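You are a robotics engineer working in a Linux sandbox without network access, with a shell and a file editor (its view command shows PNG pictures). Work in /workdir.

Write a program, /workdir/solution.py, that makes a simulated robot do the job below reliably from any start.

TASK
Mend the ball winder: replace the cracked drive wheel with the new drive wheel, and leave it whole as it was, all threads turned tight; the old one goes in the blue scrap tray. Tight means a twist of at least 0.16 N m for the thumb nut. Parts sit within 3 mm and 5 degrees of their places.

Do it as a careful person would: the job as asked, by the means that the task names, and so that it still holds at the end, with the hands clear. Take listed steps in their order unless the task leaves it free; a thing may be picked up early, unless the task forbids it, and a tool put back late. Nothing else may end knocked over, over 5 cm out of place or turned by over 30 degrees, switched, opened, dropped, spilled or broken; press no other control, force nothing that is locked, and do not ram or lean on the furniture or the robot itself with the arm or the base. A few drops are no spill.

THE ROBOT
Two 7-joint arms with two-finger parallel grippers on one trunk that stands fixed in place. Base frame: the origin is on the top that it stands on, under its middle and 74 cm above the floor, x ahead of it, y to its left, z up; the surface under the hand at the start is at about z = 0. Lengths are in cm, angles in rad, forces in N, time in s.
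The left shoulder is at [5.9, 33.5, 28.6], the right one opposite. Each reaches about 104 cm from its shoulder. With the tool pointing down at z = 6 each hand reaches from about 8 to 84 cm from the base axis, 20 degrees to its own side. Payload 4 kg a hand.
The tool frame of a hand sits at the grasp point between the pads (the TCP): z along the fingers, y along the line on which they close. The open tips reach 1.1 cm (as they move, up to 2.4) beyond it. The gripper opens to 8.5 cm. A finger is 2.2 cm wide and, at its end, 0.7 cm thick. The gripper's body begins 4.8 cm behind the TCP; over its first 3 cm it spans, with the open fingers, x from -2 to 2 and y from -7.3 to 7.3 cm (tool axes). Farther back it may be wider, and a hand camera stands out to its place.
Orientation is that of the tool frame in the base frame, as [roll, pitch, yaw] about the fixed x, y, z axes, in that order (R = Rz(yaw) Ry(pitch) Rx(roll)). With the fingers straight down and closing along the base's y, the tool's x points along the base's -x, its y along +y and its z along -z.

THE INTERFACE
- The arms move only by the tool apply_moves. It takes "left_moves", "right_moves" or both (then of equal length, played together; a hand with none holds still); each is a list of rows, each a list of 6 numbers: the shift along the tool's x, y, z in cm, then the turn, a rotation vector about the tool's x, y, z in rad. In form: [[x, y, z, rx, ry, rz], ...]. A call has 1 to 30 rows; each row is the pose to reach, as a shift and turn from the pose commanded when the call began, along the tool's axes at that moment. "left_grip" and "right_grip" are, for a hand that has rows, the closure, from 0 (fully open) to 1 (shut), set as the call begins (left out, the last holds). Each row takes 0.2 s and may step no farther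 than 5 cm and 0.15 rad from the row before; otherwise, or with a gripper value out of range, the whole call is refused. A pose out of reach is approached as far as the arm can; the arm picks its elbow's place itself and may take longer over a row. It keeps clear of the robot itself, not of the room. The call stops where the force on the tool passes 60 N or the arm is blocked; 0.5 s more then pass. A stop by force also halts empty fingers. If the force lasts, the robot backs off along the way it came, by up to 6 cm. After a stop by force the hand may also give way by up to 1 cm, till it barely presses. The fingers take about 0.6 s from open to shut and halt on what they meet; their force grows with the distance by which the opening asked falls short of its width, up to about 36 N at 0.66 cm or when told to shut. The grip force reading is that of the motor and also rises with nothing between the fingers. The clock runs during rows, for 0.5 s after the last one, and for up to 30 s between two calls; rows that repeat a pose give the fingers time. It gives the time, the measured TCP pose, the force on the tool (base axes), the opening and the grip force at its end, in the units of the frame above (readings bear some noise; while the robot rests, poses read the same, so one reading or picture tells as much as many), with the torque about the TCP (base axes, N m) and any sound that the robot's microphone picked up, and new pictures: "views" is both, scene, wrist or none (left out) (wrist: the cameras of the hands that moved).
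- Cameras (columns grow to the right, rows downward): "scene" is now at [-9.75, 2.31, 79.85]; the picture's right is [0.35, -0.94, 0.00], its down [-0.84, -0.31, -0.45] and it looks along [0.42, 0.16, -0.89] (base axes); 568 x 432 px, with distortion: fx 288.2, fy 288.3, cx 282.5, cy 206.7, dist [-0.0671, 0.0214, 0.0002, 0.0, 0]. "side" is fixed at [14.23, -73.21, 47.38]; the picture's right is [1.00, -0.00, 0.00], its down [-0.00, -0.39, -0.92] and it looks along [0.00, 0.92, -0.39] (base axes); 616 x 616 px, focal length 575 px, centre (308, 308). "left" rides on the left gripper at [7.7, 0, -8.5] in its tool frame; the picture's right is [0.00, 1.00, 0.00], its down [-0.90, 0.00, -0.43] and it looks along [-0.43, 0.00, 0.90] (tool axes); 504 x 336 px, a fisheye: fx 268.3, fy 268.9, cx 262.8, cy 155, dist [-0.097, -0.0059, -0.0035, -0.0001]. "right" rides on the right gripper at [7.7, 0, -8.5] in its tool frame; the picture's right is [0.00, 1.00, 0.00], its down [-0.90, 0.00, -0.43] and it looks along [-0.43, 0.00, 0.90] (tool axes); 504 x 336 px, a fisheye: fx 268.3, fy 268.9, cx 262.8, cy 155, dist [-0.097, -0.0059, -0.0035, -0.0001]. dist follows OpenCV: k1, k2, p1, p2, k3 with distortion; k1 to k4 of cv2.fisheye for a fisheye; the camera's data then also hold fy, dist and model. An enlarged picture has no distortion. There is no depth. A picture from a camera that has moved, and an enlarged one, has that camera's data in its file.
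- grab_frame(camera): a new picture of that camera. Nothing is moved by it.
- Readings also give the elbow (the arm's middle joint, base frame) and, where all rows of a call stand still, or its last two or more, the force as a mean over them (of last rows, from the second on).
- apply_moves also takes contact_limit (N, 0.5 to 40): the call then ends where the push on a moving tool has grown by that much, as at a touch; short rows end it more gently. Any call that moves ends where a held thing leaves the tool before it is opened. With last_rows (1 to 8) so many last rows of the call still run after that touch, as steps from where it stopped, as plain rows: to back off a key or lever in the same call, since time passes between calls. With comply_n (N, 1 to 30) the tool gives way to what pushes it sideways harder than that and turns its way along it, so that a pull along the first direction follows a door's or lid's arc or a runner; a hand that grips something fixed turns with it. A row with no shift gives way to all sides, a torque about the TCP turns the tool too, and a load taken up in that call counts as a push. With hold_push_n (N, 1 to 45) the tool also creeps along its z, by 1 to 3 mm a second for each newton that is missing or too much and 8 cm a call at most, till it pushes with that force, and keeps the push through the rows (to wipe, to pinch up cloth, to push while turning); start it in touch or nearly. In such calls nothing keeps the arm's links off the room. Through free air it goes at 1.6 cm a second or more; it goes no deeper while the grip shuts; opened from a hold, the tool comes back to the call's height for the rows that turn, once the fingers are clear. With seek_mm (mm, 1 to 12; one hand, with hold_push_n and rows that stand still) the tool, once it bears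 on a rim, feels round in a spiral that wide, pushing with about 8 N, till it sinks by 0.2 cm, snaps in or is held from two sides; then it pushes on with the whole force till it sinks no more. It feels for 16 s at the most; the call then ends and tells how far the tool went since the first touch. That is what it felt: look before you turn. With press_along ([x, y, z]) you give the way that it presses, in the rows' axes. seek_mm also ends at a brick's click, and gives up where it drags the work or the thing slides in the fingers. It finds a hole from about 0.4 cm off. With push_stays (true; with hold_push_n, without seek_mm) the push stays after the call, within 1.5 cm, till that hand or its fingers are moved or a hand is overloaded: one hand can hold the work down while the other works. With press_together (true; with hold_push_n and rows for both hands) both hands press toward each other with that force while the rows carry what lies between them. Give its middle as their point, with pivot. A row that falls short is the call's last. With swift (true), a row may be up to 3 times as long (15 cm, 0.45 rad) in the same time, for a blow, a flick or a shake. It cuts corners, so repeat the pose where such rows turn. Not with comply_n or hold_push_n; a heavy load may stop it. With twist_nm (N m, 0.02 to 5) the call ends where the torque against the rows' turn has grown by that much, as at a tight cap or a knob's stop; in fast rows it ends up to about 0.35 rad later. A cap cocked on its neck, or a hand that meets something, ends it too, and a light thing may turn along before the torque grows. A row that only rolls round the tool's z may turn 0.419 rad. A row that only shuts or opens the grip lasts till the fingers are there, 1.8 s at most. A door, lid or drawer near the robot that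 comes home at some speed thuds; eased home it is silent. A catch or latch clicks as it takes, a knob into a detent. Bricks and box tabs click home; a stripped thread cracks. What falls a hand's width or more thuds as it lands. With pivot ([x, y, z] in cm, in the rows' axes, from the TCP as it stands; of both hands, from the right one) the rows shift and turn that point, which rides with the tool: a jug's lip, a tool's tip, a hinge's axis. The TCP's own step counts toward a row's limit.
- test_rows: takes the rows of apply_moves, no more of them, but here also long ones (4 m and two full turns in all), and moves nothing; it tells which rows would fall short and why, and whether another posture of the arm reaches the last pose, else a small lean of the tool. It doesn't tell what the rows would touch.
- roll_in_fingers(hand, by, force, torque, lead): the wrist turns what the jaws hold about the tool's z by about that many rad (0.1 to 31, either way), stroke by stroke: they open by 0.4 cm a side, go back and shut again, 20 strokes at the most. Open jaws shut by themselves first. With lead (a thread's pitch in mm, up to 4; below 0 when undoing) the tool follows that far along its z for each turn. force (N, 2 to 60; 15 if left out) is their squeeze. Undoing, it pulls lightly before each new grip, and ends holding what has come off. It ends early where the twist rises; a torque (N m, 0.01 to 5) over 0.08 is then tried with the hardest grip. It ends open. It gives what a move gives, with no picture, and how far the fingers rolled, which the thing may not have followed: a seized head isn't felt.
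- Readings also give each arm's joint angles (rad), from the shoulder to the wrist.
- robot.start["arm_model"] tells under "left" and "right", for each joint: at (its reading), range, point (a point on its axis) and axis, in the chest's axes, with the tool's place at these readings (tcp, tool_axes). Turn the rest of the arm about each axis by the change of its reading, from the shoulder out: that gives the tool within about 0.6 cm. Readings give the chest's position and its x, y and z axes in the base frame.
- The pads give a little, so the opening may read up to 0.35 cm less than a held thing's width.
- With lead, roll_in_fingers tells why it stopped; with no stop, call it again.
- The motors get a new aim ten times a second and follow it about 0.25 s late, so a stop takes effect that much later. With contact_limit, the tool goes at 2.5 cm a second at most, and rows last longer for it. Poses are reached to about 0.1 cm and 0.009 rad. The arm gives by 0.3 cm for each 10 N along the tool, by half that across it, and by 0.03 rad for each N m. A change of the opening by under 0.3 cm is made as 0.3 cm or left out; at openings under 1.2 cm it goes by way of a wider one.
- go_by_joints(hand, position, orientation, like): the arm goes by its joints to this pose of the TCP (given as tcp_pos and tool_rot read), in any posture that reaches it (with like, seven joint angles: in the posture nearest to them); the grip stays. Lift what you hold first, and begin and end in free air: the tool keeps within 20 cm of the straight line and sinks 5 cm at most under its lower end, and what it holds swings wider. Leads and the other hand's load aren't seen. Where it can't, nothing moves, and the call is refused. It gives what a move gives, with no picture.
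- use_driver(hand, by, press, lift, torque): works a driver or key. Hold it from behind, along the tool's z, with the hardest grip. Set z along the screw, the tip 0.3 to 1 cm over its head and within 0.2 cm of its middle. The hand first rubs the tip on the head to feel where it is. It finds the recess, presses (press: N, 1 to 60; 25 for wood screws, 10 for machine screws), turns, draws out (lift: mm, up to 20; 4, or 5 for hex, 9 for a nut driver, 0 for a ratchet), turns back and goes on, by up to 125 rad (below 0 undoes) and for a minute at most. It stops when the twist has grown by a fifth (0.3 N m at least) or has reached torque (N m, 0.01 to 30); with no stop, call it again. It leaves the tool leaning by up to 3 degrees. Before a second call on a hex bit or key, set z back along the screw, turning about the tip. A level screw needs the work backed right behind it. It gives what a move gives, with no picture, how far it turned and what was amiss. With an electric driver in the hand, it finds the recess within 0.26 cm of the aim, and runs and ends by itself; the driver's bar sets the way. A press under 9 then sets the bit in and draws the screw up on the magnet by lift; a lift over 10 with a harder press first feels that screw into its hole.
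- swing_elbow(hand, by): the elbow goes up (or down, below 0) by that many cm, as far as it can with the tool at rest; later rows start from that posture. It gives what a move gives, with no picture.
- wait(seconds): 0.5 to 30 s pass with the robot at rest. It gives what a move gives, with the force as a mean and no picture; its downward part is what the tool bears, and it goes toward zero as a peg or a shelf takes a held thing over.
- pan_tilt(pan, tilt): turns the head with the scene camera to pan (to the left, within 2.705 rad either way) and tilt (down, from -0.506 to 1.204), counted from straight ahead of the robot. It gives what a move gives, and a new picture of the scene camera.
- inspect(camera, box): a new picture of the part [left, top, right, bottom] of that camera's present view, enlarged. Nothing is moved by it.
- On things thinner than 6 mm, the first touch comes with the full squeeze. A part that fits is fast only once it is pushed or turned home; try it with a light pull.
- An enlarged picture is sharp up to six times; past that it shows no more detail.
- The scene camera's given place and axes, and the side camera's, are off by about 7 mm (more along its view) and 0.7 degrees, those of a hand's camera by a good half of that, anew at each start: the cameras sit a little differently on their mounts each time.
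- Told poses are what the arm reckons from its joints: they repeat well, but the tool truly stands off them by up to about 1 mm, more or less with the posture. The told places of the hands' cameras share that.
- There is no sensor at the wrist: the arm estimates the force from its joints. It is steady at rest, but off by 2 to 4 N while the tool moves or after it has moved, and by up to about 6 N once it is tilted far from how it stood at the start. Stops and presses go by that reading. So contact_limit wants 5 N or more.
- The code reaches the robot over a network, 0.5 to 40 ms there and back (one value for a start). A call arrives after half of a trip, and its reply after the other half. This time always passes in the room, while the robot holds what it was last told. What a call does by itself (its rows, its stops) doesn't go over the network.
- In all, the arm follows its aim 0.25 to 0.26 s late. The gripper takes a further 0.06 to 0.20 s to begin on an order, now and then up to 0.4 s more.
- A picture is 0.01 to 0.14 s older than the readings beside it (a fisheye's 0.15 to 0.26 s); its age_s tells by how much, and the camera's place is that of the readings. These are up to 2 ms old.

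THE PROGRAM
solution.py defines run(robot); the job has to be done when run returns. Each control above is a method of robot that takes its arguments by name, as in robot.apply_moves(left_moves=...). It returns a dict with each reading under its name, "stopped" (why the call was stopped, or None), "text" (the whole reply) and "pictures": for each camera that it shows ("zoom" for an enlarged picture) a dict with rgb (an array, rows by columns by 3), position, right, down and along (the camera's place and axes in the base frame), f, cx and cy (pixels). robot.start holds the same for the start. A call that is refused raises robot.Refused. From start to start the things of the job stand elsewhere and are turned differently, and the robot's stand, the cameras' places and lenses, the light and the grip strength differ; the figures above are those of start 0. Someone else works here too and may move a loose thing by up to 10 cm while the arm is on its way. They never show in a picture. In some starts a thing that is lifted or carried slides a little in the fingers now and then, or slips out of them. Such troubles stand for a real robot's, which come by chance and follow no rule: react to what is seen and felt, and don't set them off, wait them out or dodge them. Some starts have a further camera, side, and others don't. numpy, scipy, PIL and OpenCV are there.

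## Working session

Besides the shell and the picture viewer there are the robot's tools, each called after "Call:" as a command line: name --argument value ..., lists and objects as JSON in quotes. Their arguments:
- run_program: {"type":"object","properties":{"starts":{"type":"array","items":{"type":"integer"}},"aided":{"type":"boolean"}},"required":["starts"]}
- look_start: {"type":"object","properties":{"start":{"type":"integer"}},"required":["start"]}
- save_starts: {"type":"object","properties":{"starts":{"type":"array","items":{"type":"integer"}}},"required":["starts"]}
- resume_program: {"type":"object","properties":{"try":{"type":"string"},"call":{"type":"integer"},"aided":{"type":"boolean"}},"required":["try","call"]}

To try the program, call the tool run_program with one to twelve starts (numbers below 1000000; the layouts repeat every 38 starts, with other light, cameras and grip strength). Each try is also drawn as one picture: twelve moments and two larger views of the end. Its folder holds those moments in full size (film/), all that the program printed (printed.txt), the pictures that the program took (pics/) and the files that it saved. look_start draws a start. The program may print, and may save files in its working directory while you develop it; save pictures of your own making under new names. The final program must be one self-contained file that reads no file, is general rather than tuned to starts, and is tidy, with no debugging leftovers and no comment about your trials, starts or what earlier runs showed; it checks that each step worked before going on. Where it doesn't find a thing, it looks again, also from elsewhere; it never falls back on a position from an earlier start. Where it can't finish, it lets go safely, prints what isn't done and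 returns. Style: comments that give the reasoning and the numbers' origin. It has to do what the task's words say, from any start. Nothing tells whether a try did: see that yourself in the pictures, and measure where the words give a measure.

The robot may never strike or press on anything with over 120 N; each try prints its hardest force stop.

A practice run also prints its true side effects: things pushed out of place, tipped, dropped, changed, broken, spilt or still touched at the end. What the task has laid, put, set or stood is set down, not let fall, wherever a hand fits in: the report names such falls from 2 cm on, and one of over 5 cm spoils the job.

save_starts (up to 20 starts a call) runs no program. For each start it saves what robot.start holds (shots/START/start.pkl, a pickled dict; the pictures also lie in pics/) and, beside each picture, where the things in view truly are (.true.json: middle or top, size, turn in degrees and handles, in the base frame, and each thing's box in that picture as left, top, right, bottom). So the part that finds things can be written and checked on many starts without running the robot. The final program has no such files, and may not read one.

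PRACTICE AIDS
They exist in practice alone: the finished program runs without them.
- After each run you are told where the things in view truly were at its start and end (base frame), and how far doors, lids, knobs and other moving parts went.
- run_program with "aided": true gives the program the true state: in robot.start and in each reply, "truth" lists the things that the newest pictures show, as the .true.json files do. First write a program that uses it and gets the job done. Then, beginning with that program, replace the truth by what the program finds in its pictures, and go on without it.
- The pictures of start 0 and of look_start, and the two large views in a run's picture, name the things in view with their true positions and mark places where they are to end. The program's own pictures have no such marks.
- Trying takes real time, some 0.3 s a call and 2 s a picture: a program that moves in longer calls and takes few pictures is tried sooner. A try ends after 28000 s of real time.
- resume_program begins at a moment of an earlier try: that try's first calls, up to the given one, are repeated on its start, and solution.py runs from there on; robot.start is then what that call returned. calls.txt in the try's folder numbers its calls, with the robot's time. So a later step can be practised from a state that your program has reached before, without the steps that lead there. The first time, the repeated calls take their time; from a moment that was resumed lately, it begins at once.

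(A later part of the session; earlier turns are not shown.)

```bash
cd /workdir; cat src/a_vision.py src/b_things.py
```

```text
import cv2
import numpy as np
from scipy.spatial.transform import Rotation


# -------------------------------------------------------------------------------------------------
# Poses: 4 x 4 matrices, lengths in cm
# -------------------------------------------------------------------------------------------------

inverse = np.linalg.inv


def wrap(angle, period=2 * np.pi):
    return (angle + period / 2) % period - period / 2


def pose_of(place=(0, 0, 0), turn=(0, 0, 0)):
    """The pose with this origin and this rotation vector."""
    pose = np.eye(4)
    pose[:3, :3] = cv2.Rodrigues(np.array(turn, float))[0]
    pose[:3, 3] = place
    return pose


def upright(x=0.0, y=0.0, z=0.0, yaw=0.0):
    return pose_of((x, y, z), (0, 0, yaw))


def moved(pose, points):
    return np.asarray(points, float) @ pose[:3, :3].T + pose[:3, 3]


def raised(pose, height):
    return upright(z=height) @ pose


def yaw_of(pose):
    """The bearing of the x axis, taken from the y axis: that one stays level when a hand leans."""
    return np.arctan2(-pose[..., 0, 1], pose[..., 1, 1]) + np.pi * (pose[..., 2, 2] < 0)


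def tilt_of(pose):
    return np.arccos(np.clip(pose[2, 2], -1, 1))


def turn_of(pose):
    return Rotation.from_matrix(pose[:3, :3]).as_rotvec()


def apart(a, b):
    """The level distance between two poses."""
    return np.linalg.norm(a[..., :2, 3] - b[..., :2, 3], axis=-1)


# -------------------------------------------------------------------------------------------------
# Shapes: the edges and colours that a camera can see, and the convex prisms that fill them
# -------------------------------------------------------------------------------------------------

def circle(radius, x=0.0, y=0.0, corners=24):
    angle = np.arange(corners) * 2 * np.pi / corners
    return np.c_[x + radius * np.cos(angle), y + radius * np.sin(angle)]


def box(x0, x1, y0, y1, rounding=0.0):
    """A rectangle's outline, anticlockwise."""
    if not rounding:
        return np.array([[x1, y1], [x0, y1], [x0, y0], [x1, y0]], float)
    middles = box(x0 + rounding, x1 - rounding, y0 + rounding, y1 - rounding)
    arcs = [np.linspace(i, i + 1, 7) * np.pi / 2 for i in range(4)]
    return np.vstack([middle + rounding * np.c_[np.cos(arc), np.sin(arc)] for middle, arc in zip(middles, arcs)])


def square(half, rounding=0.0):
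    return box(-half, half, -half, half, rounding)


def rim(outline, z, count):
    """`count` points with their tangents, evenly spread along an outline at height z."""
    side = np.roll(outline, -1, axis=0) - outline
    length = np.linalg.norm(side, axis=1)
    end = np.cumsum(length)
    at = (np.arange(count) + 0.5) * end[-1] / count
    i = np.searchsorted(end, at)
    tangent = side[i] / length[i, None]
    point = outline[i] + tangent * (at - end[i] + length[i])[:, None]
    return np.c_[point, np.full(count, z), tangent, np.zeros(count)]


def ring(radius, z, count, x=0.0):
    return rim(circle(radius, x, corners=2 * count + 1), z, count)


def line(start, end, count):
    run = np.subtract(end, start)
    share = (np.arange(count)[:, None] + 0.5) / count
    return np.c_[start + share * run, np.tile(run / np.linalg.norm(run), (count, 1))]


class Shape:
    def __init__(self, name="", rims=(), prisms=(), marks=()):
        self.name = name
        self.edges = np.vstack([np.zeros((0, 6)), *rims])
        self.prisms = prisms  # each (outline, foot, top)
        self.marks = marks    # each (colour, level rim on which that colour shows)
        self.faces = []       # of each prism: the outward normals and their distances
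        for outline, foot, top in prisms:
            side = np.roll(outline, -1, axis=0) - outline
            normal = np.c_[side[:, 1], -side[:, 0]] / np.linalg.norm(side, axis=1)[:, None]
            self.faces.append((np.r_[np.c_[normal, np.zeros(len(normal))], [[0, 0, 1], [0, 0, -1]]],
                               np.r_[(normal * outline).sum(axis=1), top, -foot]))

    def hides(self, pose, points, eye):
        """Which points this shape covers as seen from `eye`. A ray has to run 1.2 mm through a
        prism, so that the shape's own edges, which rays only graze, stay visible."""
        back = inverse(pose)
        start = moved(back, points)
        ray = moved(back, eye) - start
        hidden = np.zeros(len(start), bool)
        for normal, distance in self.faces:
            rate = ray @ normal.T
            rate[np.abs(rate) < 1e-9] = 1e-9
            meets = (distance - start @ normal.T) / rate
            enters = np.where(rate < 0, meets, 0).max(axis=1)
            leaves = np.where(rate > 0, meets, 1).min(axis=1)
            hidden |= (leaves - enters) * np.linalg.norm(ray, axis=1) > 0.12
        return hidden


# -------------------------------------------------------------------------------------------------
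# Pictures: finding a shape by its colours, then fitting it to the edges
# -------------------------------------------------------------------------------------------------

FAINT_EDGE = 1.0  # Lab units per pixel: about three times the cameras' grain
CLEAR_FIT = 0.5   # the share of a shape's edge points that have to lie on edges for it to count as seen


def project(lens, pose, points):
    """Pixels of points for a pinhole, radial or fisheye lens; NaN where they lie out of its view."""
    local = (np.asarray(points, float) - pose[:3, 3]) @ pose[:3, :3]
    x, y, z = local[..., 0], local[..., 1], local[..., 2]
    off = np.hypot(x, y) + 1e-12
    angle = np.arctan2(off, z)
    k = lens.get("dist")
    if lens.get("model") == "fisheye":
        radius = angle * (1 + angle ** 2 * (k[0] + angle ** 2 * (k[1] + angle ** 2 * (k[2] + angle ** 2 * k[3]))))
        radius = np.where(angle < 1.05, radius, np.nan)  # the image circle ends near 60 degrees
    else:
        radius = np.where(angle < 1.2, np.tan(angle), np.nan)
        if k is not None:
            radius = radius * (1 + radius ** 2 * (k[0] + radius ** 2 * (k[1] + radius ** 2 * k[4])))
    return np.stack([lens["f"] * x / off * radius + lens["cx"] - 0.5,
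                     lens.get("fy", lens["f"]) * y / off * radius + lens["cy"] - 0.5], axis=-1)


def colours_of(rgb):
    """How far each pixel is of each colour, from 0 to 1. The logarithms of red and of blue over
    green hardly change with the light. They are: mat (-0.3, -0.05), red base (0.8, -0.1), old
    wheel and brass (0.15, -0.6), tray (-0.5, 0.5); glare takes each part of the way to (0, 0)."""
    smooth = cv2.GaussianBlur(rgb.astype(np.float32), (0, 0), 0.7) + 8  # the offset keeps black neutral
    red, blue = np.log(smooth[..., 0] / smooth[..., 1]), np.log(smooth[..., 2] / smooth[..., 1])

    def ramp(value, none, full):
        return np.clip((value - none) / (full - none), 0, 1)

    mat = ramp(red, -0.08, -0.16) * ramp(np.abs(blue + 0.04), 0.22, 0.14)
    light = smooth[..., 1] / (np.median(smooth[..., 1][mat > 0.5]) if (mat > 0.5).any() else 160)
    dark = ramp(light, 0.75, 0.4)
    mat = mat * ramp(light, 0.25, 0.35)
    yellow = ramp(blue, -0.18, -0.35)
    return {"mat": mat, "solid": 1 - mat, "dark": dark, "yellow": yellow, "blue": ramp(blue, 0.25, 0.4),
            "red": ramp(red, 0.05, 0.25) * (1 - yellow),
            "grey": ramp(np.abs(red), 0.2, 0.1) * (1 - yellow),
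            "white": ramp(np.abs(red), 0.2, 0.1) * (1 - yellow) * ramp(light, 0.5, 0.8)}


def camera_pose(data):
    pose = pose_of(data["position"])
    pose[:3, :3] = Rotation.from_matrix(np.array([data["right"], data["down"], data["along"]], float).T).as_matrix()
    return pose


class Picture:
    def __init__(self, data, pose=None, blinds=()):
        self.data = data
        self.pose = camera_pose(data) if pose is None else pose
        self.blinds = list(blinds)  # (shape, pose) of what stood before the lens, such as fingers
        self.colours = colours_of(data["rgb"])
        lab = cv2.cvtColor(data["rgb"].astype(np.float32) / 255, cv2.COLOR_RGB2Lab)
        self.lab = cv2.GaussianBlur(lab, (0, 0), 0.8)

    def project(self, points):
        return project(self.data, self.pose, points)

    def shows(self, pixels):
        height, width = self.lab.shape[:2]
        u, v = pixels[..., 0], pixels[..., 1]
        return (u >= 2) & (v >= 2) & (u <= width - 3) & (v <= height - 3)

    def sees(self, points, others=()):
        seen = self.shows(self.project(points))
        for shape, pose in [*self.blinds, *others]:
            seen[seen] = ~shape.hides(pose, points[seen], self.pose[:3, 3])
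        return seen

    @staticmethod
    def sample(image, pixels):
        """An image's values at an array of pixels of any shape."""
        flat = np.nan_to_num(pixels.reshape(-1, 2), nan=-1e4).astype(np.float32)
        grid = np.resize(flat, (len(flat) // 1024 + 1, 1024, 2))  # remap wants sides under 32768
        values = cv2.remap(image, grid, None, cv2.INTER_LINEAR, borderMode=cv2.BORDER_REPLICATE)
        return values.reshape(-1, *image.shape[2:])[:len(flat)].reshape(pixels.shape[:-1] + image.shape[2:])

    @staticmethod
    def verdict(right, seen):
        """A mark's score from the shares of it that have the right colour and that are in sight.
        What is hidden counts little; a mark wholly hidden scores 0.3."""
        unseen = 0.15 * (1 - seen)
        return np.maximum((right + 0.3 * unseen) / (seen + unseen), 0.03)

    def spot(self, marks, near, radius, yaws, count=3):
        """The upright poses within `radius` of `near` at which the marks' colours show best, each
        with a score up to 1. Each mark is matched in a top view rectified at its own height; the
        score is their geometric mean, so that every one of them has to show."""
        size = max(np.linalg.norm(points[:, :2], axis=1).max() for _, points in marks)
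        cell = 0.5 if size > 4 else 0.2
        half, span = int(size / cell) + 1, int((radius + size) / cell) + 1
        grid = np.moveaxis(np.mgrid[-span:span + 1, -span:span + 1], 0, -1) * cell
        score = np.ones((len(yaws), *grid.shape[:2]), np.float32)
        for colour, points in marks:
            plane = np.dstack([grid + near[:2, 3], np.full(grid.shape[:2], near[2, 3] + points[0, 2])])
            seen = self.sees(plane.reshape(-1, 3)).reshape(grid.shape[:2])
            view = np.dstack([seen * self.sample(self.colours[colour], self.project(plane)), seen]).astype(np.float32)
            for layer, yaw in zip(score, yaws):
                stencil = np.zeros((2 * half + 1, 2 * half + 1))
                cells = np.round(moved(upright(yaw=yaw), points[:, :3])[:, :2] / cell).astype(int) + half
                np.add.at(stencil, tuple(cells.T), 1 / len(points))
                shown = cv2.filter2D(view, -1, stencil)
                layer *= self.verdict(shown[..., 0], shown[..., 1]) ** (1 / len(marks))
        score[:, np.linalg.norm(grid, axis=2) > radius] = 0
        found = []
        for _ in range(count):
            k, i, j = np.unravel_index(score.argmax(), score.shape)
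            found.append((float(score[k, i, j]), upright(*(grid[i, j] + near[:2, 3]), near[2, 3], yaws[k])))
            score[:, np.linalg.norm(grid - grid[i, j], axis=2) < size / 3] = 0
        return found

    def colour_score(self, marks, pose):
        """The score that `spot` gives, for one pose."""
        shares = []
        for colour, points in marks:
            points = moved(pose, points[:, :3])
            seen = self.sees(points)
            shares.append(self.verdict(np.mean(seen * self.sample(self.colours[colour], self.project(points))), seen.mean()))
        return np.prod(shares) ** (1 / len(marks))

    def along(self, points, tangents):
        """Where a model's edge points fall in the picture, and the edge's direction there."""
        pixel = self.project(points)
        run = self.project(points + 0.01 * tangents) - pixel
        return pixel, run / np.maximum(np.linalg.norm(run, axis=1, keepdims=True), 1e-9)

    def edge_score(self, shape, pose, shifts):
        """For each shift of a shape, how much of it lies on edges of the right direction."""
        points = moved(pose, shape.edges[:, :3])
        normal = self.along(points, shape.edges[:, 3:] @ pose[:3, :3].T)[1] * [-1, 1]
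        slopes = np.dstack(np.gradient(cv2.GaussianBlur(self.lab[..., 0], (0, 0), 1.5)))  # down, then right
        slope = np.abs((self.sample(slopes, self.project(points + shifts[:, None])) * normal).sum(axis=2))
        return np.nan_to_num(slope / (slope + FAINT_EDGE)).mean(axis=1)

    def edges_near(self, points, tangents, reach):
        """The best colour edge within `reach` cm across each of a model's edge points: its pixel,
        its normal in cm per pixel, and a trust from 0 to 1."""
        pixel, run = self.along(points, tangents)
        normal = run[:, ::-1] * [1, -1]
        scale = self.data["f"] / np.linalg.norm(points - self.pose[:3, 3], axis=1, keepdims=True)
        half = max(3, int(np.ceil(reach * np.median(scale))))
        step = np.arange(-half - 2, half + 3)
        track = pixel[:, None] + step[:, None] * normal[:, None]
        profile = np.mean([self.sample(self.lab, track + aside * run[:, None]) for aside in (-1.5, 0, 1.5)], axis=0)
        slope = np.linalg.norm(profile[:, 2:] - profile[:, :-2], axis=2) / 2
        before, here, after, step = slope[:, :-2], slope[:, 1:-1], slope[:, 2:], step[2:-2]
        trust = np.where((here >= before) & (here > after), here ** 2 / (here ** 2 + FAINT_EDGE ** 2), 0)
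        best = np.arange(len(points)), np.argmax(trust * np.exp(-(step / half) ** 2), axis=1)
        a, b, c = before[best], here[best], after[best]
        offset = step[best[1]] + np.clip(0.5 * (a - c) / np.minimum(a - 2 * b + c, -1e-6), -0.5, 0.5)
        return pixel + offset[:, None] * normal, normal / scale, trust[best]


def fit(views, pose, spread, reach=0.5, others=()):
    """Moves a rigid group of shapes from `pose` onto the edges in one or more pictures.

    views: each (picture, [(shape, its pose in the group)]). spread: how far off the pose may be,
    along and about its own axes. Gives the pose, and the share of the visible edge points that
    lie on a clear edge. The search narrows from `reach` to 0.8 mm."""
    spread = np.maximum(spread, 1e-5)
    change, share = np.zeros(6), 0.0

    def at(change):
        return pose @ pose_of(change[:3], change[3:])

    def misses(change):
        return np.concatenate([((picture.project(moved(at(change), points)) - pixel) * normal).sum(axis=1)
                               for picture, points, pixel, normal, _ in matches])

    for width in np.geomspace(reach, 0.08, 5):
        now, matches = at(change), []
        for picture, group in views:
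            points = np.vstack([moved(local, shape.edges[:, :3]) for shape, local in group])
            tangents = np.vstack([shape.edges[:, 3:] @ (now @ local)[:3, :3].T for shape, local in group])
            seen = picture.sees(moved(now, points), [*((shape, now @ local) for shape, local in group), *others])
            if seen.sum() < 12:
                return pose, 0.0
            matches.append((picture, points[seen], *picture.edges_near(moved(now, points[seen]), tangents[seen], width)))
        trust = np.concatenate([match[-1] for match in matches])
        for _ in range(3):
            miss = misses(change)
            rate = np.array([misses(change + 1e-4 * axis) - miss for axis in np.eye(6)]).T / 1e-4
            if not np.isfinite(rate).all():
                return pose, 0.0
            weight = trust ** 2 / (1 + (3 * miss / width) ** 2) / 0.07 ** 2  # Cauchy; 0.7 mm a point
            change = change - np.linalg.solve((rate.T * weight) @ rate + np.diag(spread ** -2.0),
                                              (rate.T * weight) @ miss + change * spread ** -2.0)
        share = np.mean(trust * (np.abs(misses(change)) < 0.05))
    return at(change), float(share)


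# -------------------------------------------------------------------------------------------------
# The things of the job. Sizes are in cm, measured in close-ups. A part's frame lies at the foot
# of its bore; the winder's lies on the table under the axle, with x away from the spindle.
# -------------------------------------------------------------------------------------------------

class Part(Shape):
    def __init__(self, name, seat, width, hold, period, **looks):
        super().__init__(name, **looks)
        self.seat = seat      # the height of its foot on the assembled winder
        self.width = width    # between the pads
        self.hold = hold      # the fingertips' height over its foot: just clear of what lies under it
        self.period = period  # the turn after which it looks the same; 0 if it is round
        self.radius = max(np.linalg.norm(outline, axis=1).max() for outline, _, _ in self.prisms)


AXLE_TOP = 8.19
PLATE = box(-17.07, 5.46, -5.18, 5.18, 3.0)
SPINDLE = [(circle(1.5, -6.22), 0, 4.03), (circle(3.2, -11.3), 0, 7.0), (circle(2.9, -12.0), 0, 13.8)]  # with its idler
WINDER = Shape(
    "ball winder",
    rims=[rim(PLATE, 1.55, 160), ring(1.52, 4.03, 40, x=-6.22), ring(1.29, 2.8, 40), ring(0.3, AXLE_TOP, 16)],
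    prisms=[(PLATE, 0.3, 1.55), (circle(1.29), 0, 2.8), (circle(0.4), 0, AXLE_TOP), *SPINDLE],
    marks=[("red", rim(box(-16.2, -4.5, -4.2, 4.2), 1.5, 60)), ("solid", rim(box(-16, 4.4, -4.2, 4.2, 2), 1.5, 80)),
           ("mat", rim(box(-18.5, 7, -6.7, 6.7, 4), 0, 90))])
UPRIGHTS = Shape(prisms=[*SPINDLE, (box(-18.5, -14, -5.5, 0), 0, 9.5)])  # what a hand at the axle may hit; last: yarn guide

TRAY = Shape(
    "scrap tray",
    rims=[rim(square(6.63, 1.3), 2.0, 120), rim(square(6.4, 1.0), 2.0, 60)], prisms=[(square(6.7), 0, 2.0)],
    marks=[("blue", rim(square(5.6), 1.5, 60)), ("blue", rim(square(3.5), 0.4, 40)), ("mat", rim(square(8.2), 0, 80))])
TRAY_FLOOR = 0.4

HUB = Shape(rims=[rim(square(0.9), 2.8, 48), rim(square(0.9), 1.4, 48)], prisms=[(square(0.9), 1.4, 2.8)])


def wheel(name, marks):
    return Part(name, seat=2.8, width=1.8, hold=1.55, period=np.pi / 2, marks=marks,
                rims=[ring(4.02, 1.4, 90), ring(4.5, 0.2, 60), ring(0.47, 2.8, 24)],
                prisms=[(circle(4.44, corners=40), 0, 1.4), *HUB.prisms])


OLD_WHEEL = wheel("cracked wheel", [("yellow", ring(3.3, 1.4, 40)), ("yellow", ring(2.3, 1.4, 30)),
                                    ("mat", ring(6.0, 0, 50))])
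NEW_WHEEL = wheel("new wheel", [("white", ring(3.3, 1.4, 40)), ("white", ring(2.0, 1.4, 30)),
                                ("dark", ring(4.3, 1.2, 50)), ("mat", ring(6.0, 0, 50))])

CRANK_ARM = np.vstack([circle(1.19, 5.8)[np.arange(-5, 6)], [[1.95, 1.6]],
                       box(-1.6, 1.95, -1.6, 1.6, 0.4)[7:21], [[1.95, -1.6]]])
CRANK = Part("crank", seat=4.2, width=3.2, hold=0.2, period=2 * np.pi,
             rims=[rim(CRANK_ARM, 1.4, 90), rim(CRANK_ARM, 0, 60), rim(square(0.97), 1.4, 32), ring(0.88, 4.5, 30, x=5.79)],
             prisms=[(CRANK_ARM, 0, 1.4), (circle(0.98, 5.79), 1.4, 4.2), (circle(0.6, 5.79), 4.2, 4.8)],
             marks=[("dark", rim(box(-1.3, 4.5, -1.2, 1.2), 1.4, 40)), ("solid", rim(box(-1.3, 6.3, -0.9, 0.9), 1.4, 40)),
                    ("yellow", ring(0.5, 4.6, 12, x=5.79)), ("mat", rim(box(-3, 8.4, -3, 3, 2), 0, 60))])
HANDLE = Shape(prisms=CRANK.prisms[1:])
COLLAR = Part("collar", seat=5.6, width=2.6, hold=0.15, period=0,
              rims=[ring(1.3, 0.9, 48), ring(1.3, 0, 36), ring(0.444, 0.9, 24)], prisms=[(circle(1.3), 0, 0.9)],
              marks=[("grey", ring(1.05, 0.9, 24)), ("solid", ring(0.75, 0.9, 24)), ("mat", ring(2.3, 0, 36))])
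NUT = Part("thumb nut", seat=6.5, width=2.9, hold=0.2, period=0,
           rims=[ring(1.41, 1.4, 48), ring(1.47, 0.5, 36), ring(0.416, 1.4, 24)],
           prisms=[(circle(1.4), 0.5, 1.4), (circle(1.1), 0, 0.5)],
           marks=[("yellow", ring(1.25, 1.1, 24)), ("solid", ring(0.8, 1.4, 24)), ("mat", ring(2.6, 0, 36))])
PITCH = 0.125       # of the axle's thread
THREAD_START = 7.3  # the height of the nut's foot where the thread takes it; above, it slides

# The robot's own fixed parts: the foot, bar and pole of the head's mast, and the arms' pedestals
TRUNK = Shape(prisms=[(circle(4.7), 0, 12.0), (box(-10, 6.3, -2.5, 2.5), 0, 12.0), (box(-10, 0.8, -2, 2), 0, 80.0),
                      (circle(5.0, 6, 33), 0, 35.0), (circle(5.0, 6, -33), 0, 35.0)])
```

```bash
cd /workdir; cat src/c_room.py src/e_scene.py
```

```text
# -------------------------------------------------------------------------------------------------
# The room: how high things may stand at each place, and how near a hand comes to them
# -------------------------------------------------------------------------------------------------

class Room:
    """Without depth, free space is known only from rays that end on the mat: nothing stands in
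    their way. Places that no such ray has crossed count as high as the leaflet, the tallest thing."""
    CELL = 0.5
    CORNER = np.array([-25.0, -95.0])
    SIZE = (200, 380)
    TALLEST = 27.0

    def __init__(self):
        self.cells = np.moveaxis(np.indices(self.SIZE), 0, -1) * self.CELL + self.CORNER
        self.height = np.full(self.SIZE, self.TALLEST, np.float32)

    def carve(self, picture):
        mat = cv2.medianBlur((picture.colours["mat"] > 0.5).astype(np.uint8), 5)  # drops the printed grid
        coarse = self.cells[::2, ::2]
        for z in np.arange(0, self.TALLEST, 2.0):
            pixels = picture.project(np.dstack([coarse, np.full(coarse.shape[:2], z)]))
            free = (picture.shows(pixels) & (picture.sample(mat, pixels) > 0)).repeat(2, 0).repeat(2, 1)
            self.height[free] = np.minimum(self.height[free], z)

    def footprint(self, outline, pose):
        corners = (moved(pose, np.c_[outline, np.zeros(len(outline))])[:, :2] - self.CORNER) / self.CELL
        mask = np.zeros(self.SIZE, np.uint8)
        return cv2.fillPoly(mask, [np.round(corners[:, ::-1] * 8).astype(np.int32)], 1, shift=3)

    def explain(self, shape, pose):
        """Takes a recognised thing off the carved map, with 3 cm for the head camera's error:
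        from now on its own model stands for it."""
        for outline, _, _ in shape.prisms:
            self.height[cv2.dilate(self.footprint(outline, pose), np.ones((13, 13), np.uint8)) > 0] = 0

    def mat_ends(self, outward):
        """How far the mat reaches to one side, at the distance at which a hand waits."""
        free = (self.height == 0) & (np.abs(self.cells[..., 0] - 25) < 12)
        return np.percentile(outward * self.cells[free][:, 1], 99) if free.any() else 0.0

    def space(self, things):
        """The free space between the carved map, grown by 1 cm for its error, and these things."""
        height = cv2.dilate(self.height, np.ones((5, 5), np.uint8))
        for shape, pose in [(TRUNK, np.eye(4)), *things]:
            for outline, _, top in shape.prisms:
                height = np.maximum(height, self.footprint(outline, pose) * np.float32(pose[2, 3] + top))
        return Space(height)


class Space:
    """For each half centimetre of height, the level distance to the nearest thing that is higher."""

    def __init__(self, height):
        layers = [cv2.distanceTransform((height <= z).astype(np.uint8), cv2.DIST_L2, 5)
                  for z in np.arange(0, 40, Room.CELL)]
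        self.distance = np.minimum(np.array(layers), 1000) * Room.CELL - Room.CELL / 2

    def clearance(self, poses, balls):
        """For each pose, the least level gap beside these balls (x, y, z, radius), which ride with
        it. What stays 1 cm under a ball is passed over."""
        middle = np.einsum("pij,bj->pbi", poses[:, :3, :3], balls[:, :3]) + poses[:, None, :3, 3]
        cell = np.dstack([middle[..., 2] - balls[:, 3] - 1.0, middle[..., :2] - Room.CORNER + Room.CELL / 2])
        cell = np.clip(cell / Room.CELL, 0, np.array(self.distance.shape) - 1).astype(int)
        return (self.distance[tuple(np.moveaxis(cell, -1, 0))] - balls[:, 3]).min(axis=1)


# -------------------------------------------------------------------------------------------------
# The bench: where everything is, as last seen
# -------------------------------------------------------------------------------------------------

SEATED_FIT = 0.45


def turns_of(pose, period):
    """All the poses in which a part looks as it does in this one; 24 of them if it is round."""
    return np.array([pose @ upright(yaw=turn) for turn in np.arange(0, 2 * np.pi - 0.01, period or np.pi / 12)])


class Bench:
    def __init__(self):
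        self.room = Room()
        self.places = {}  # the poses of the winder, the tray and each part that lies loose
        self.stack = {}   # the pose on the winder of each part that sits on the axle

    def place_of(self, shape):
        return self.places[WINDER] @ self.stack[shape] if shape in self.stack else self.places[shape]

    def remove(self, part):
        self.places.pop(part, None)
        self.stack.pop(part, None)

    def things(self, but=()):
        return [(shape, self.place_of(shape)) for shape in (*self.places, *self.stack) if shape not in but]

    def space(self, but=()):
        uprights = [(UPRIGHTS, self.places[WINDER])] if WINDER in self.places else []
        handle = [(HANDLE, self.place_of(CRANK))] if CRANK in self.stack and CRANK not in but[:1] else []
        return self.room.space(self.things(but) + uprights + handle)

    def space_at(self, part, on_axle):
        """The space in which a part is taken or let go: what it rests on is no obstacle."""
        return self.space(but=[part, TRAY, *([WINDER, *self.stack] if on_axle else [])])

    def group(self, shape):
        return [(shape, np.eye(4)), *(self.stack.items() if shape is WINDER else ())]

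    def candidates(self, picture, shape, near, radius, count):
        marks = list(shape.marks)
        if shape is WINDER and OLD_WHEEL in self.stack:  # tells the winder's ends apart
            marks.append(("yellow", ring(3.3, OLD_WHEEL.seat + 1.4, 40)))
        if shape is WINDER and radius < 20:
            yaws = yaw_of(near) + np.arange(-0.5, 0.51, 0.1)
        else:
            yaws = yaw_of(near) + np.arange(0, {WINDER: 2 * np.pi, CRANK: 2 * np.pi, TRAY: np.pi / 2}.get(shape, 0.1), 0.13)
        return picture.spot(marks, near, radius, yaws, count)

    def match(self, picture, shape, near, radius, height_spread=0.03):
        """The best fit of an upright shape within `radius` of `near`, and its share."""
        others = self.things(but=[shape, *(self.stack if shape is WINDER else ())])
        starts = [near] + [pose for score, pose in self.candidates(picture, shape, near, radius, 2) if score > 0.35]
        fits = [fit([(picture, self.group(shape))], start, [1, 1, height_spread, 0, 0, 0.15], 0.8, others)
                for start in starts]
        pose, share = max(fits, key=lambda result: result[1] + picture.colour_score(shape.marks, result[0]))
        return upright(*pose[:2, 3], near[2, 3], yaw_of(pose)), share

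    def hub_turned(self, picture, pose):
        """A wheel's pose with its square hub turned as the picture shows it. The hub has the
        wheel's own colour, so its edges are faint and several turns are tried."""
        fits = [fit([(picture, [(HUB, np.eye(4))])], pose @ upright(yaw=turn), [0.02, 0.02, 0, 0, 0, 0.1], 0.12,
                    [(WINDER, self.places[WINDER])]) for turn in np.arange(-4, 5) * np.pi / 18]
        return max(fits, key=lambda result: result[1])[0]

    def look(self, camera, shape, near=None, radius=3.0):
        """Takes a close-up of the place where a thing should be, and notes where it really is.
        Gives the picture, or None if the thing isn't in it."""
        near = self.places[shape] if near is None else near
        by_hand = isinstance(camera, Hand)
        middle, size = {WINDER: ((-2, 0, 3), 9) if by_hand else ((-6, 0, 2), 12),
                        TRAY: ((0, 0, 1), 8), CRANK: ((2.5, 0, 1.5), 4.5)}.get(shape) or ((0, 0, 1), shape.radius)
        picture = camera.close_up(moved(near, middle), size + radius)
        if picture is None:
            return None
        # A hand's camera is calibrated; the head's may be a centimetre or two off along its view.
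        pose, share = self.match(picture, shape, near, radius, 0.03 if by_hand else 1.5)
        if share < CLEAR_FIT:
            return None
        if by_hand and shape in (OLD_WHEEL, NEW_WHEEL):
            pose = self.hub_turned(picture, pose)
        self.places[shape] = pose
        return picture

    def seated(self, picture, part):
        """The pose in which a close-up of the winder shows a part on the axle, or None."""
        winder = self.places[WINDER]
        local = self.stack.get(part, upright(z=part.seat))
        if part is CRANK:  # it turns freely
            starts = [local @ upright(yaw=turn) for turn in np.arange(24) * np.pi / 12]
        elif part is NUT:  # it may be anywhere along its thread
            starts = [upright(z=NUT.seat), upright(z=THREAD_START)]
        else:
            starts = [local]
        spread = [0.05, 0.05, 0.3 if part is NUT else 0.03, 0, 0, 0.2 if part is CRANK else 0]
        others = self.things(but=[part])
        best, best_share = None, SEATED_FIT
        for start in starts:
            pose, share = fit([(picture, [(part, np.eye(4))])], winder @ start, spread, 0.8 if part is CRANK else 0.3, others)
            if share > best_share and apart(pose, winder) < 0.3:
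                best, best_share = upright(z=pose[2, 3] if part is NUT else part.seat, yaw=yaw_of(pose) - yaw_of(winder)), share
                if part is CRANK:
                    break
        say('seated', part.name, P(best), round(best_share, 2), true_of(part))
        return best

    def note_turns(self, picture):
        """Notes how the wheel and the crank, which turn together on the axle, stand in a close-up
        of the winder, and how high the nut is."""
        for part in (CRANK, NUT):
            seen = self.seated(picture, part) if part in self.stack else None
            if seen is not None:
                self.stack[part] = seen
        for part in (OLD_WHEEL, NEW_WHEEL):
            if part in self.stack and CRANK in self.stack:
                self.stack[part] = upright(z=part.seat, yaw=yaw_of(self.stack[CRANK]))
            elif part in self.stack:
                turned = yaw_of(inverse(self.place_of(part)) @ self.hub_turned(picture, self.place_of(part)))
                if abs(wrap(turned, part.period)) > 0.12:  # the faint hub shows its turn only to about 0.06 rad
                    self.stack[part] = self.stack[part] @ upright(yaw=turned)

    def parking(self, part, hands):
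        """Poses on free places of the mat, near the axle, that each of these hands reaches upright."""
        cells = self.room.cells
        spare = self.space().distance[0] - (6 if part.period else 5)  # room for the part and open fingers
        cost = np.linalg.norm(cells - self.places[WINDER][:2, 3], axis=2) - 2 * np.minimum(spare, 3)
        cost[spare < 0] = np.inf
        for hand in hands:
            out = np.linalg.norm(cells - hand.shoulder[:2], axis=2)
            cost[(out < 28) | (out > 66)] = np.inf
        poses = []
        while len(poses) < 6 and np.isfinite(cost.min()):
            cell = cells[np.unravel_index(cost.argmin(), cost.shape)]
            poses.append(turns_of(upright(*cell), 0))
            cost[np.linalg.norm(cells - cell, axis=2) < 5] = np.inf
        return np.reshape(poses, (-1, 4, 4))
```

```bash
cd /workdir; cat src/d_hand.py
```

```text
# -------------------------------------------------------------------------------------------------
# The robot: its cameras and its hands
# -------------------------------------------------------------------------------------------------

class Trouble(Exception):
    """A step went wrong in a way that another attempt may mend."""


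class Impasse(Exception):
    """The job can't go on."""


class Link:
    """Calls the robot and keeps its latest readings."""

    def __init__(self, robot):
        self.robot, self.reading = robot, robot.start
        self.deadline = robot.start["time"] + 2400  # several times what the job takes

    def __call__(self, control, **arguments):
        if self.reading["time"] > self.deadline:
            self.deadline += 120  # time to let go
            raise Impasse("it has taken too long")
        try:
            reply = getattr(self.robot, control)(**arguments)
        except self.robot.Refused as refusal:
            raise Trouble(f"{control} was refused: {refusal}") from refusal
        if "left_tcp_pos" in reply:
            self.reading = reply
        return reply


class Camera:
    """The head's camera; a hand is one, too."""

    def __init__(self, link, name):
        self.link, self.name = link, name
        self.lens = link.reading["pictures"][name]

    def eye(self):
        return camera_pose(self.lens)

    def picture(self, data):
        return Picture(data)

    def overview(self):
        self.lens = self.link("grab_frame", camera=self.name)["pictures"][self.name]
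        return self.picture(self.lens)

    def close_up(self, middle, radius):
        """An enlarged picture of a ball around `middle`, or None if that lies out of view."""
        eye, (rows, columns) = self.eye(), self.lens["rgb"].shape[:2]
        pixel = project(self.lens, eye, middle)
        if not (0 < pixel[0] < columns and 0 < pixel[1] < rows):
            return None
        half = np.clip(self.lens["f"] * radius / np.linalg.norm(middle - eye[:3, 3]), 42, rows / 2)
        pixel = np.clip(pixel, half, np.array([columns, rows]) - half)
        corners = [int(value) for value in (*(pixel - half), *(pixel + half))]
        return self.picture(self.link("inspect", camera=self.name, box=corners)["pictures"]["zoom"])


def tool_pose(place, heading, lean=0.0):
    """Fingers down with the camera toward `heading`, then leaning about the line on which they close."""
    return upright(*place, heading) @ pose_of(turn=(np.pi, 0, 0)) @ pose_of(turn=(0, lean, 0))


def fingertip(gap):
    """How far the tips stand beyond the TCP. They swing on 5.7 cm links: 1.1 cm open, 2.4 cm shut."""
    return 1.08 + np.sqrt(5.715 ** 2 - (gap / 2 - 0.49) ** 2) - 4.304


def pads(gap):
    """The edges of the finger pads that the hand's camera sees, in the tool frame: black rubber
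    on grey metal, measured in close-ups. They end 0.3 cm short of where the tips touch."""
    tip, rims = fingertip(gap) - 0.305, []
    root, near, far = tip - 3.4, 1.066, -0.97
    for side in (1, -1):
        face, seam, back = side * (gap / 2 + np.array([-0.032, 0.162, 0.667]))
        rims += [line((near, face, tip), (near, back, tip), 16), line((near, seam, root), (near, back, root), 12),
                 line((near, face, tip), (far, face, tip), 10), line((far, face, tip), (far, face, tip - 2.5), 8),
                 line((near, back, tip), (near, back, root), 12), line((near, seam, tip), (near, seam, root), 8)]
    return Shape(rims=rims)


def fingers(gap):
    """What the gripper hides from its own camera: the pads, their links and the palm."""
    tip, inner = fingertip(gap) - 0.305, gap / 2
    blocks = [(inner - 0.07, inner + 0.8, 1.13, tip + 0.07), (inner + 0.3, inner + 1.5, 1.0, tip - 0.9),
              (inner + 0.3, inner + 4.5, 1.5, tip - 3.2)]
    prisms = [(box(-half, half, *sorted((side * a, side * b))), -8, end) for a, b, half, end in blocks for side in (1, -1)]
    return Shape(prisms=[*prisms, (box(-2, 2, -7.3, 7.3), -8, -4.8)])


FREE_TO_SLIDE = [0.5, 0.03, 0.5, 0.01, 0.2, 0.03]  # a part can slide along the pads and swing between them


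class Hand(Camera):
    WRIST = 30.95         # from the TCP back to the wrist's centre
    REACH = (25.5, 72.0)  # shoulder to wrist: the elbow's range gives 24.4 to 73.5
    TWIST = 2.75          # the last joint ends at 3.05 rad, where the camera faces the shoulder

    def __init__(self, link, name):
        super().__init__(link, name)
        self.outward = 1 if name == "left" else -1
        self.shoulder = np.array([6.0, 33.0 * self.outward, 28.6])
        self.mount = inverse(self.pose) @ camera_pose(self.lens)
        self.load = None  # the part in the fingers
        self.hold = None  # its pose in the tool frame
        self.first_seen = None  # that pose as a picture showed it at the grasp
        self.waiting = False

    def read(self, name):
        return self.link.reading[f"{self.name}_{name}"]

    @property
    def pose(self):
        return pose_of(self.read("tcp_pos"), Rotation.from_euler("xyz", self.read("tool_rot")).as_rotvec())

    @property
    def held(self):
        return self.pose @ self.hold

    @property
    def gap(self):
        return self.read("finger_gap")

    # Seeing

    def eye(self):
        return self.pose @ self.mount

    def picture(self, data):
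        load = [(self.load, self.pose @ self.hold)] if self.load else []
        return Picture(data, self.eye(), [(fingers(self.gap), self.pose), *load])

    def calibrate(self):
        """The camera's told place is off by several millimetres, far more than the parts' play on
        the axle. Its own pads, seen at two openings, show where it really sits."""
        views = []
        for gap in (5.5, 1.8):
            self.set_gap(gap)
            picture = self.close_up(moved(self.pose, (0.5, 0, 0.3)), gap / 2 + 1.9)
            picture.blinds = []
            views.append((picture, [(pads(self.gap), inverse(self.mount))]))
        eye = self.eye()
        shifts = np.mgrid[-1.5:1.51:0.1, -1.5:1.51:0.1, -3:3.01:0.3].reshape(3, -1).T  # four times the likely error
        score = sum(picture.edge_score(group[0][0], self.pose, shifts @ eye[:3, :3].T) for picture, group in views)
        seen, share = fit(views, eye @ pose_of(shifts[score.argmax()]), [0.3] * 3 + [0.006] * 3, 0.15)
        if share > 0.7:
            self.mount = self.mount @ inverse(seen) @ eye
        return share > 0.7

    def view_of_load(self):
        picture = self.close_up(moved(self.held, (0, 0, 1)), min(self.load.radius, 4.5) + 1.5)
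        picture.blinds.pop()
        return picture

    def fit_load(self, picture, hold, spread, reach):
        """The hold that a picture shows. `spread` is along and about the level axes of the hand."""
        frame = upright(*(self.pose @ hold)[:3, 3], yaw_of(self.pose))
        local = inverse(frame) @ self.pose @ hold
        seen, share = fit([(picture, [(self.load, local)])], frame, spread, reach)
        return inverse(self.pose) @ seen @ local, share

    def note_hold(self):
        """Just after a grasp the part still stands upright at a known height, so a picture tells
        exactly where it sits. A free fit of it is kept for comparison."""
        picture = self.view_of_load()
        before = self.hold
        self.hold, share = self.fit_load(picture, self.hold, [0.1, 0.02, 0.005, 0.002, 0.002, 0.01], 0.2)
        self.first_seen, s2 = self.fit_load(picture, self.hold, FREE_TO_SLIDE, 0.2)
        say('NOTE', self.load.name, D(before, self.hold), round(share, 2), D(self.hold, self.first_seen), round(s2, 2))

    def check_hold(self):
        """Has the part slid in the fingers? One view shows depth poorly, but with the same error
        each time, so the change since the grasp is what counts."""
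        picture = self.view_of_load()
        seen, share = max((self.fit_load(picture, self.first_seen, FREE_TO_SLIDE, reach) for reach in (0.2, 0.8)),
                          key=lambda result: result[1])
        change = inverse(self.first_seen) @ seen
        say('HOLD', self.load.name, D(self.first_seen, seen), round(share, 2), 'exp', P(self.held), true_of(self.load))
        if share < CLEAR_FIT:
            raise Trouble(f"the {self.load.name} sits askew in the fingers")
        if np.linalg.norm(change[:3, 3]) > 0.15 or tilt_of(change) > 0.03:
            self.hold, self.first_seen = self.hold @ change, seen
            return False
        return True

    # What the arm can do

    def bearing(self, poses):
        wrist = poses[..., :3, 3] - self.WRIST * poses[..., :3, 2] - self.shoulder
        return np.arctan2(wrist[..., 1], wrist[..., 0]), np.linalg.norm(wrist, axis=-1)

    def twist(self, pose):
        """The camera's heading, counted from the way that the arm points."""
        return wrap(yaw_of(pose) - self.bearing(pose)[0])

    def winding(self):
        """The present twist, with any whole turn that the last joint has made on top."""
        joint = -self.outward * self.read("joint angles")[6]
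        return joint + wrap(self.twist(self.pose) - joint)

    def slack(self, poses):
        reach = self.bearing(poses)[1]
        return np.minimum(reach - self.REACH[0], self.REACH[1] - reach)

    def strain(self, poses, space, balls):
        """How ill each of these poses suits the arm, with the way up from it: 0 if it suits well,
        infinite if it is out of reach, beyond the wrist's stop or too near something."""
        slack = np.minimum(self.slack(poses), self.slack(raised(poses, 8)))
        twist, clearance = np.abs(self.twist(poses)), space.clearance(poses, balls)
        cost = (np.maximum(12 - slack, 0) / 8) ** 2 + 2 * np.maximum(twist - 2, 0) + np.maximum(2 - clearance, 0)
        return np.where((slack > 0) & (twist < self.TWIST) & (clearance > 0.5), cost, np.inf)

    def balls(self, gap, load=None, hold=None):
        """The hand as balls (x, y, z, radius) in the tool frame, with a part in it."""
        balls = [(7.7, 0, -9.3, 2.4), (4.5, 0, -10, 2.4), (-5.2, 0, -8, 2.6), (0, 0, -7, 2.3), (0, 0, -12, 4.5),
                 (0, 0, -20, 7), (0, 0, -30, 7)]  # the camera and its bracket, a box opposite, the body
        for side in (1, -1):
            balls += [(0, side * (gap / 2 + 0.4), fingertip(gap) - 1.2, 1.2), (0, side * (gap / 2 + 1.8), -2.5, 1.6),
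                      (0, side * 5.3, -6.5, 2.3), (0, side * 2.7, -6.8, 2.3)]
        for outline, foot, _ in load.prisms if load else ():
            middle = (outline.max(axis=0) + outline.min(axis=0)) / 2
            radius = np.linalg.norm(outline - middle, axis=1).max()
            balls.append((*moved(hold, (*middle, foot + radius)), radius))
        return np.array(balls)

    def path(self, start, goal, twist, step=4.0, bulge=0.0):
        """Poses from `start`, where the wrist is wound by `twist`, to `goal`, within the limits of
        a row. The wrist turns the way that keeps it off its stop; `bulge` bows the line sideways."""
        turn = self.twist(goal) - twist + wrap(self.bearing(goal)[0] - self.bearing(start)[0])
        leans = [turn_of(inverse(tool_pose((0, 0, 0), yaw_of(pose))) @ pose) for pose in (start, goal)]
        run = goal[:3, 3] - start[:3, 3]
        aside = bulge * np.array([-run[1], run[0], 0]) / max(np.linalg.norm(run[:2]), 1e-6)
        count = int(max(np.hypot(np.linalg.norm(run), 4 * bulge) / step,
                        np.hypot(turn, np.linalg.norm(leans[1] - leans[0])) / 0.135)) + 1
        return np.array([tool_pose(start[:3, 3] + share * run + 4 * share * (1 - share) * aside, yaw_of(start) + share * turn)
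                         @ pose_of(turn=leans[0] + share * (leans[1] - leans[0]))
                         for share in np.arange(1, count + 1) / count])

    def route(self, start, goal, twist, space, balls, step):
        """The lowest free way up, across and down, or None. Low, so that a part that slips out has
        not far to fall; bowed where the straight line meets something or leaves the arm's reach."""
        options = [(height + 0.4 * abs(bulge), height, bulge) for bulge in (0, 4, -4, 8, -8, 14, -14)
                   for height in np.arange(min(start[2, 3], goal[2, 3]), 42, 2.0)]
        for margin in (2.0, 0.5):
            for _, height, bulge in sorted(options):
                up, over = (raised(pose, max(height - pose[2, 3], 0)) for pose in (start, goal))
                across = self.path(up, over, twist, step, bulge)
                if self.slack(across).min() > min(self.slack(up), 0) - 0.3 and space.clearance(across, balls).min() > margin:
                    legs = [self.path(start, up, self.twist(start), step), [up]] if height > start[2, 3] + 0.1 else []
                    legs += [across]
                    if height > goal[2, 3] + 0.1:
                        legs += [[over], self.path(over, goal, self.twist(goal), step)]  # repeated, or corners are cut
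                    return np.vstack(legs)
        return None

    def rows(self, start, poses):
        rows, last = [], np.zeros(3)
        for step in inverse(start) @ poses:
            turn = turn_of(step)
            beyond = turn * (1 - 2 * np.pi / max(np.linalg.norm(turn), 1e-9))  # the same turn, the long way round
            last = min(turn, beyond, key=lambda option: np.linalg.norm(option - last))
            rows.append([float(value) for value in (*step[:3, 3], *last)])
        return {f"{self.name}_moves": rows}

    def can_follow(self, *legs):
        """Asks the robot; a call takes 30 rows, so long legs are thinned out."""
        count = 30 if len(legs) == 1 else 14
        poses = np.vstack([np.array(leg)[np.unique(np.linspace(len(leg) - 1, 0, count).astype(int))] for leg in legs])
        return "short" not in self.link("test_rows", **self.rows(self.pose, poses))["text"]

    # Moving

    def move(self, rows, gap=None, **options):
        """One call of apply_moves. Tells whether it ran to its end."""
        if gap is not None:
            options[f"{self.name}_grip"] = float(np.clip(1 - gap / 8.5, 0, 1))
        self.waiting = False
        reply = self.link("apply_moves", **rows, **options)
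        if self.load and self.gap < self.load.width - 0.6:
            raise Trouble(f"the {self.load.name} has slipped out of the fingers")
        return not reply["stopped"]

    def follow(self, poses, gap=None):
        start = self.pose
        for piece in np.array_split(poses, (len(poses) + 21) // 22):
            if not self.move(self.rows(start, piece), gap) or np.linalg.norm(self.pose[:3, 3] - piece[-1][:3, 3]) > 1:
                raise Trouble(f"the {self.name} hand was stopped on its way")
            start = piece[-1]

    def go(self, goal, step=2.0):
        """A short straight move, corrected till the tool stands within 0.3 mm."""
        for _ in range(3):
            self.follow(self.path(self.pose, goal, self.winding(), step))
            if np.linalg.norm(self.pose[:3, 3] - goal[:3, 3]) < 0.03:
                break

    def rise(self, height, step=1.0, **options):
        """Straight up, or down below 0. Tells whether it went all the way."""
        count = int(min(abs(height) / step + 1, 30))
        poses = np.array([raised(self.pose, height * (i + 1) / count) for i in range(count)])
        return self.move(self.rows(self.pose, poses), **options)

    def roll(self, by, sink=0.0, step=0.41, **options):
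        """Turns about the tool's z, clockwise from above, while it advances by `sink`."""
        count = int(abs(by) / step) + 1
        rows = [[0, 0, float(sink * (i + 1) / count), 0, 0, float(by * (i + 1) / count)] for i in range(count)]
        return self.move({f"{self.name}_moves": rows}, **options)

    def set_gap(self, gap):
        self.roll(0, gap=gap)

    def rest(self):
        """Lets the arm come to rest: a picture is up to 0.26 s old, and forces are steady only then."""
        self.link("wait", seconds=0.5)
```

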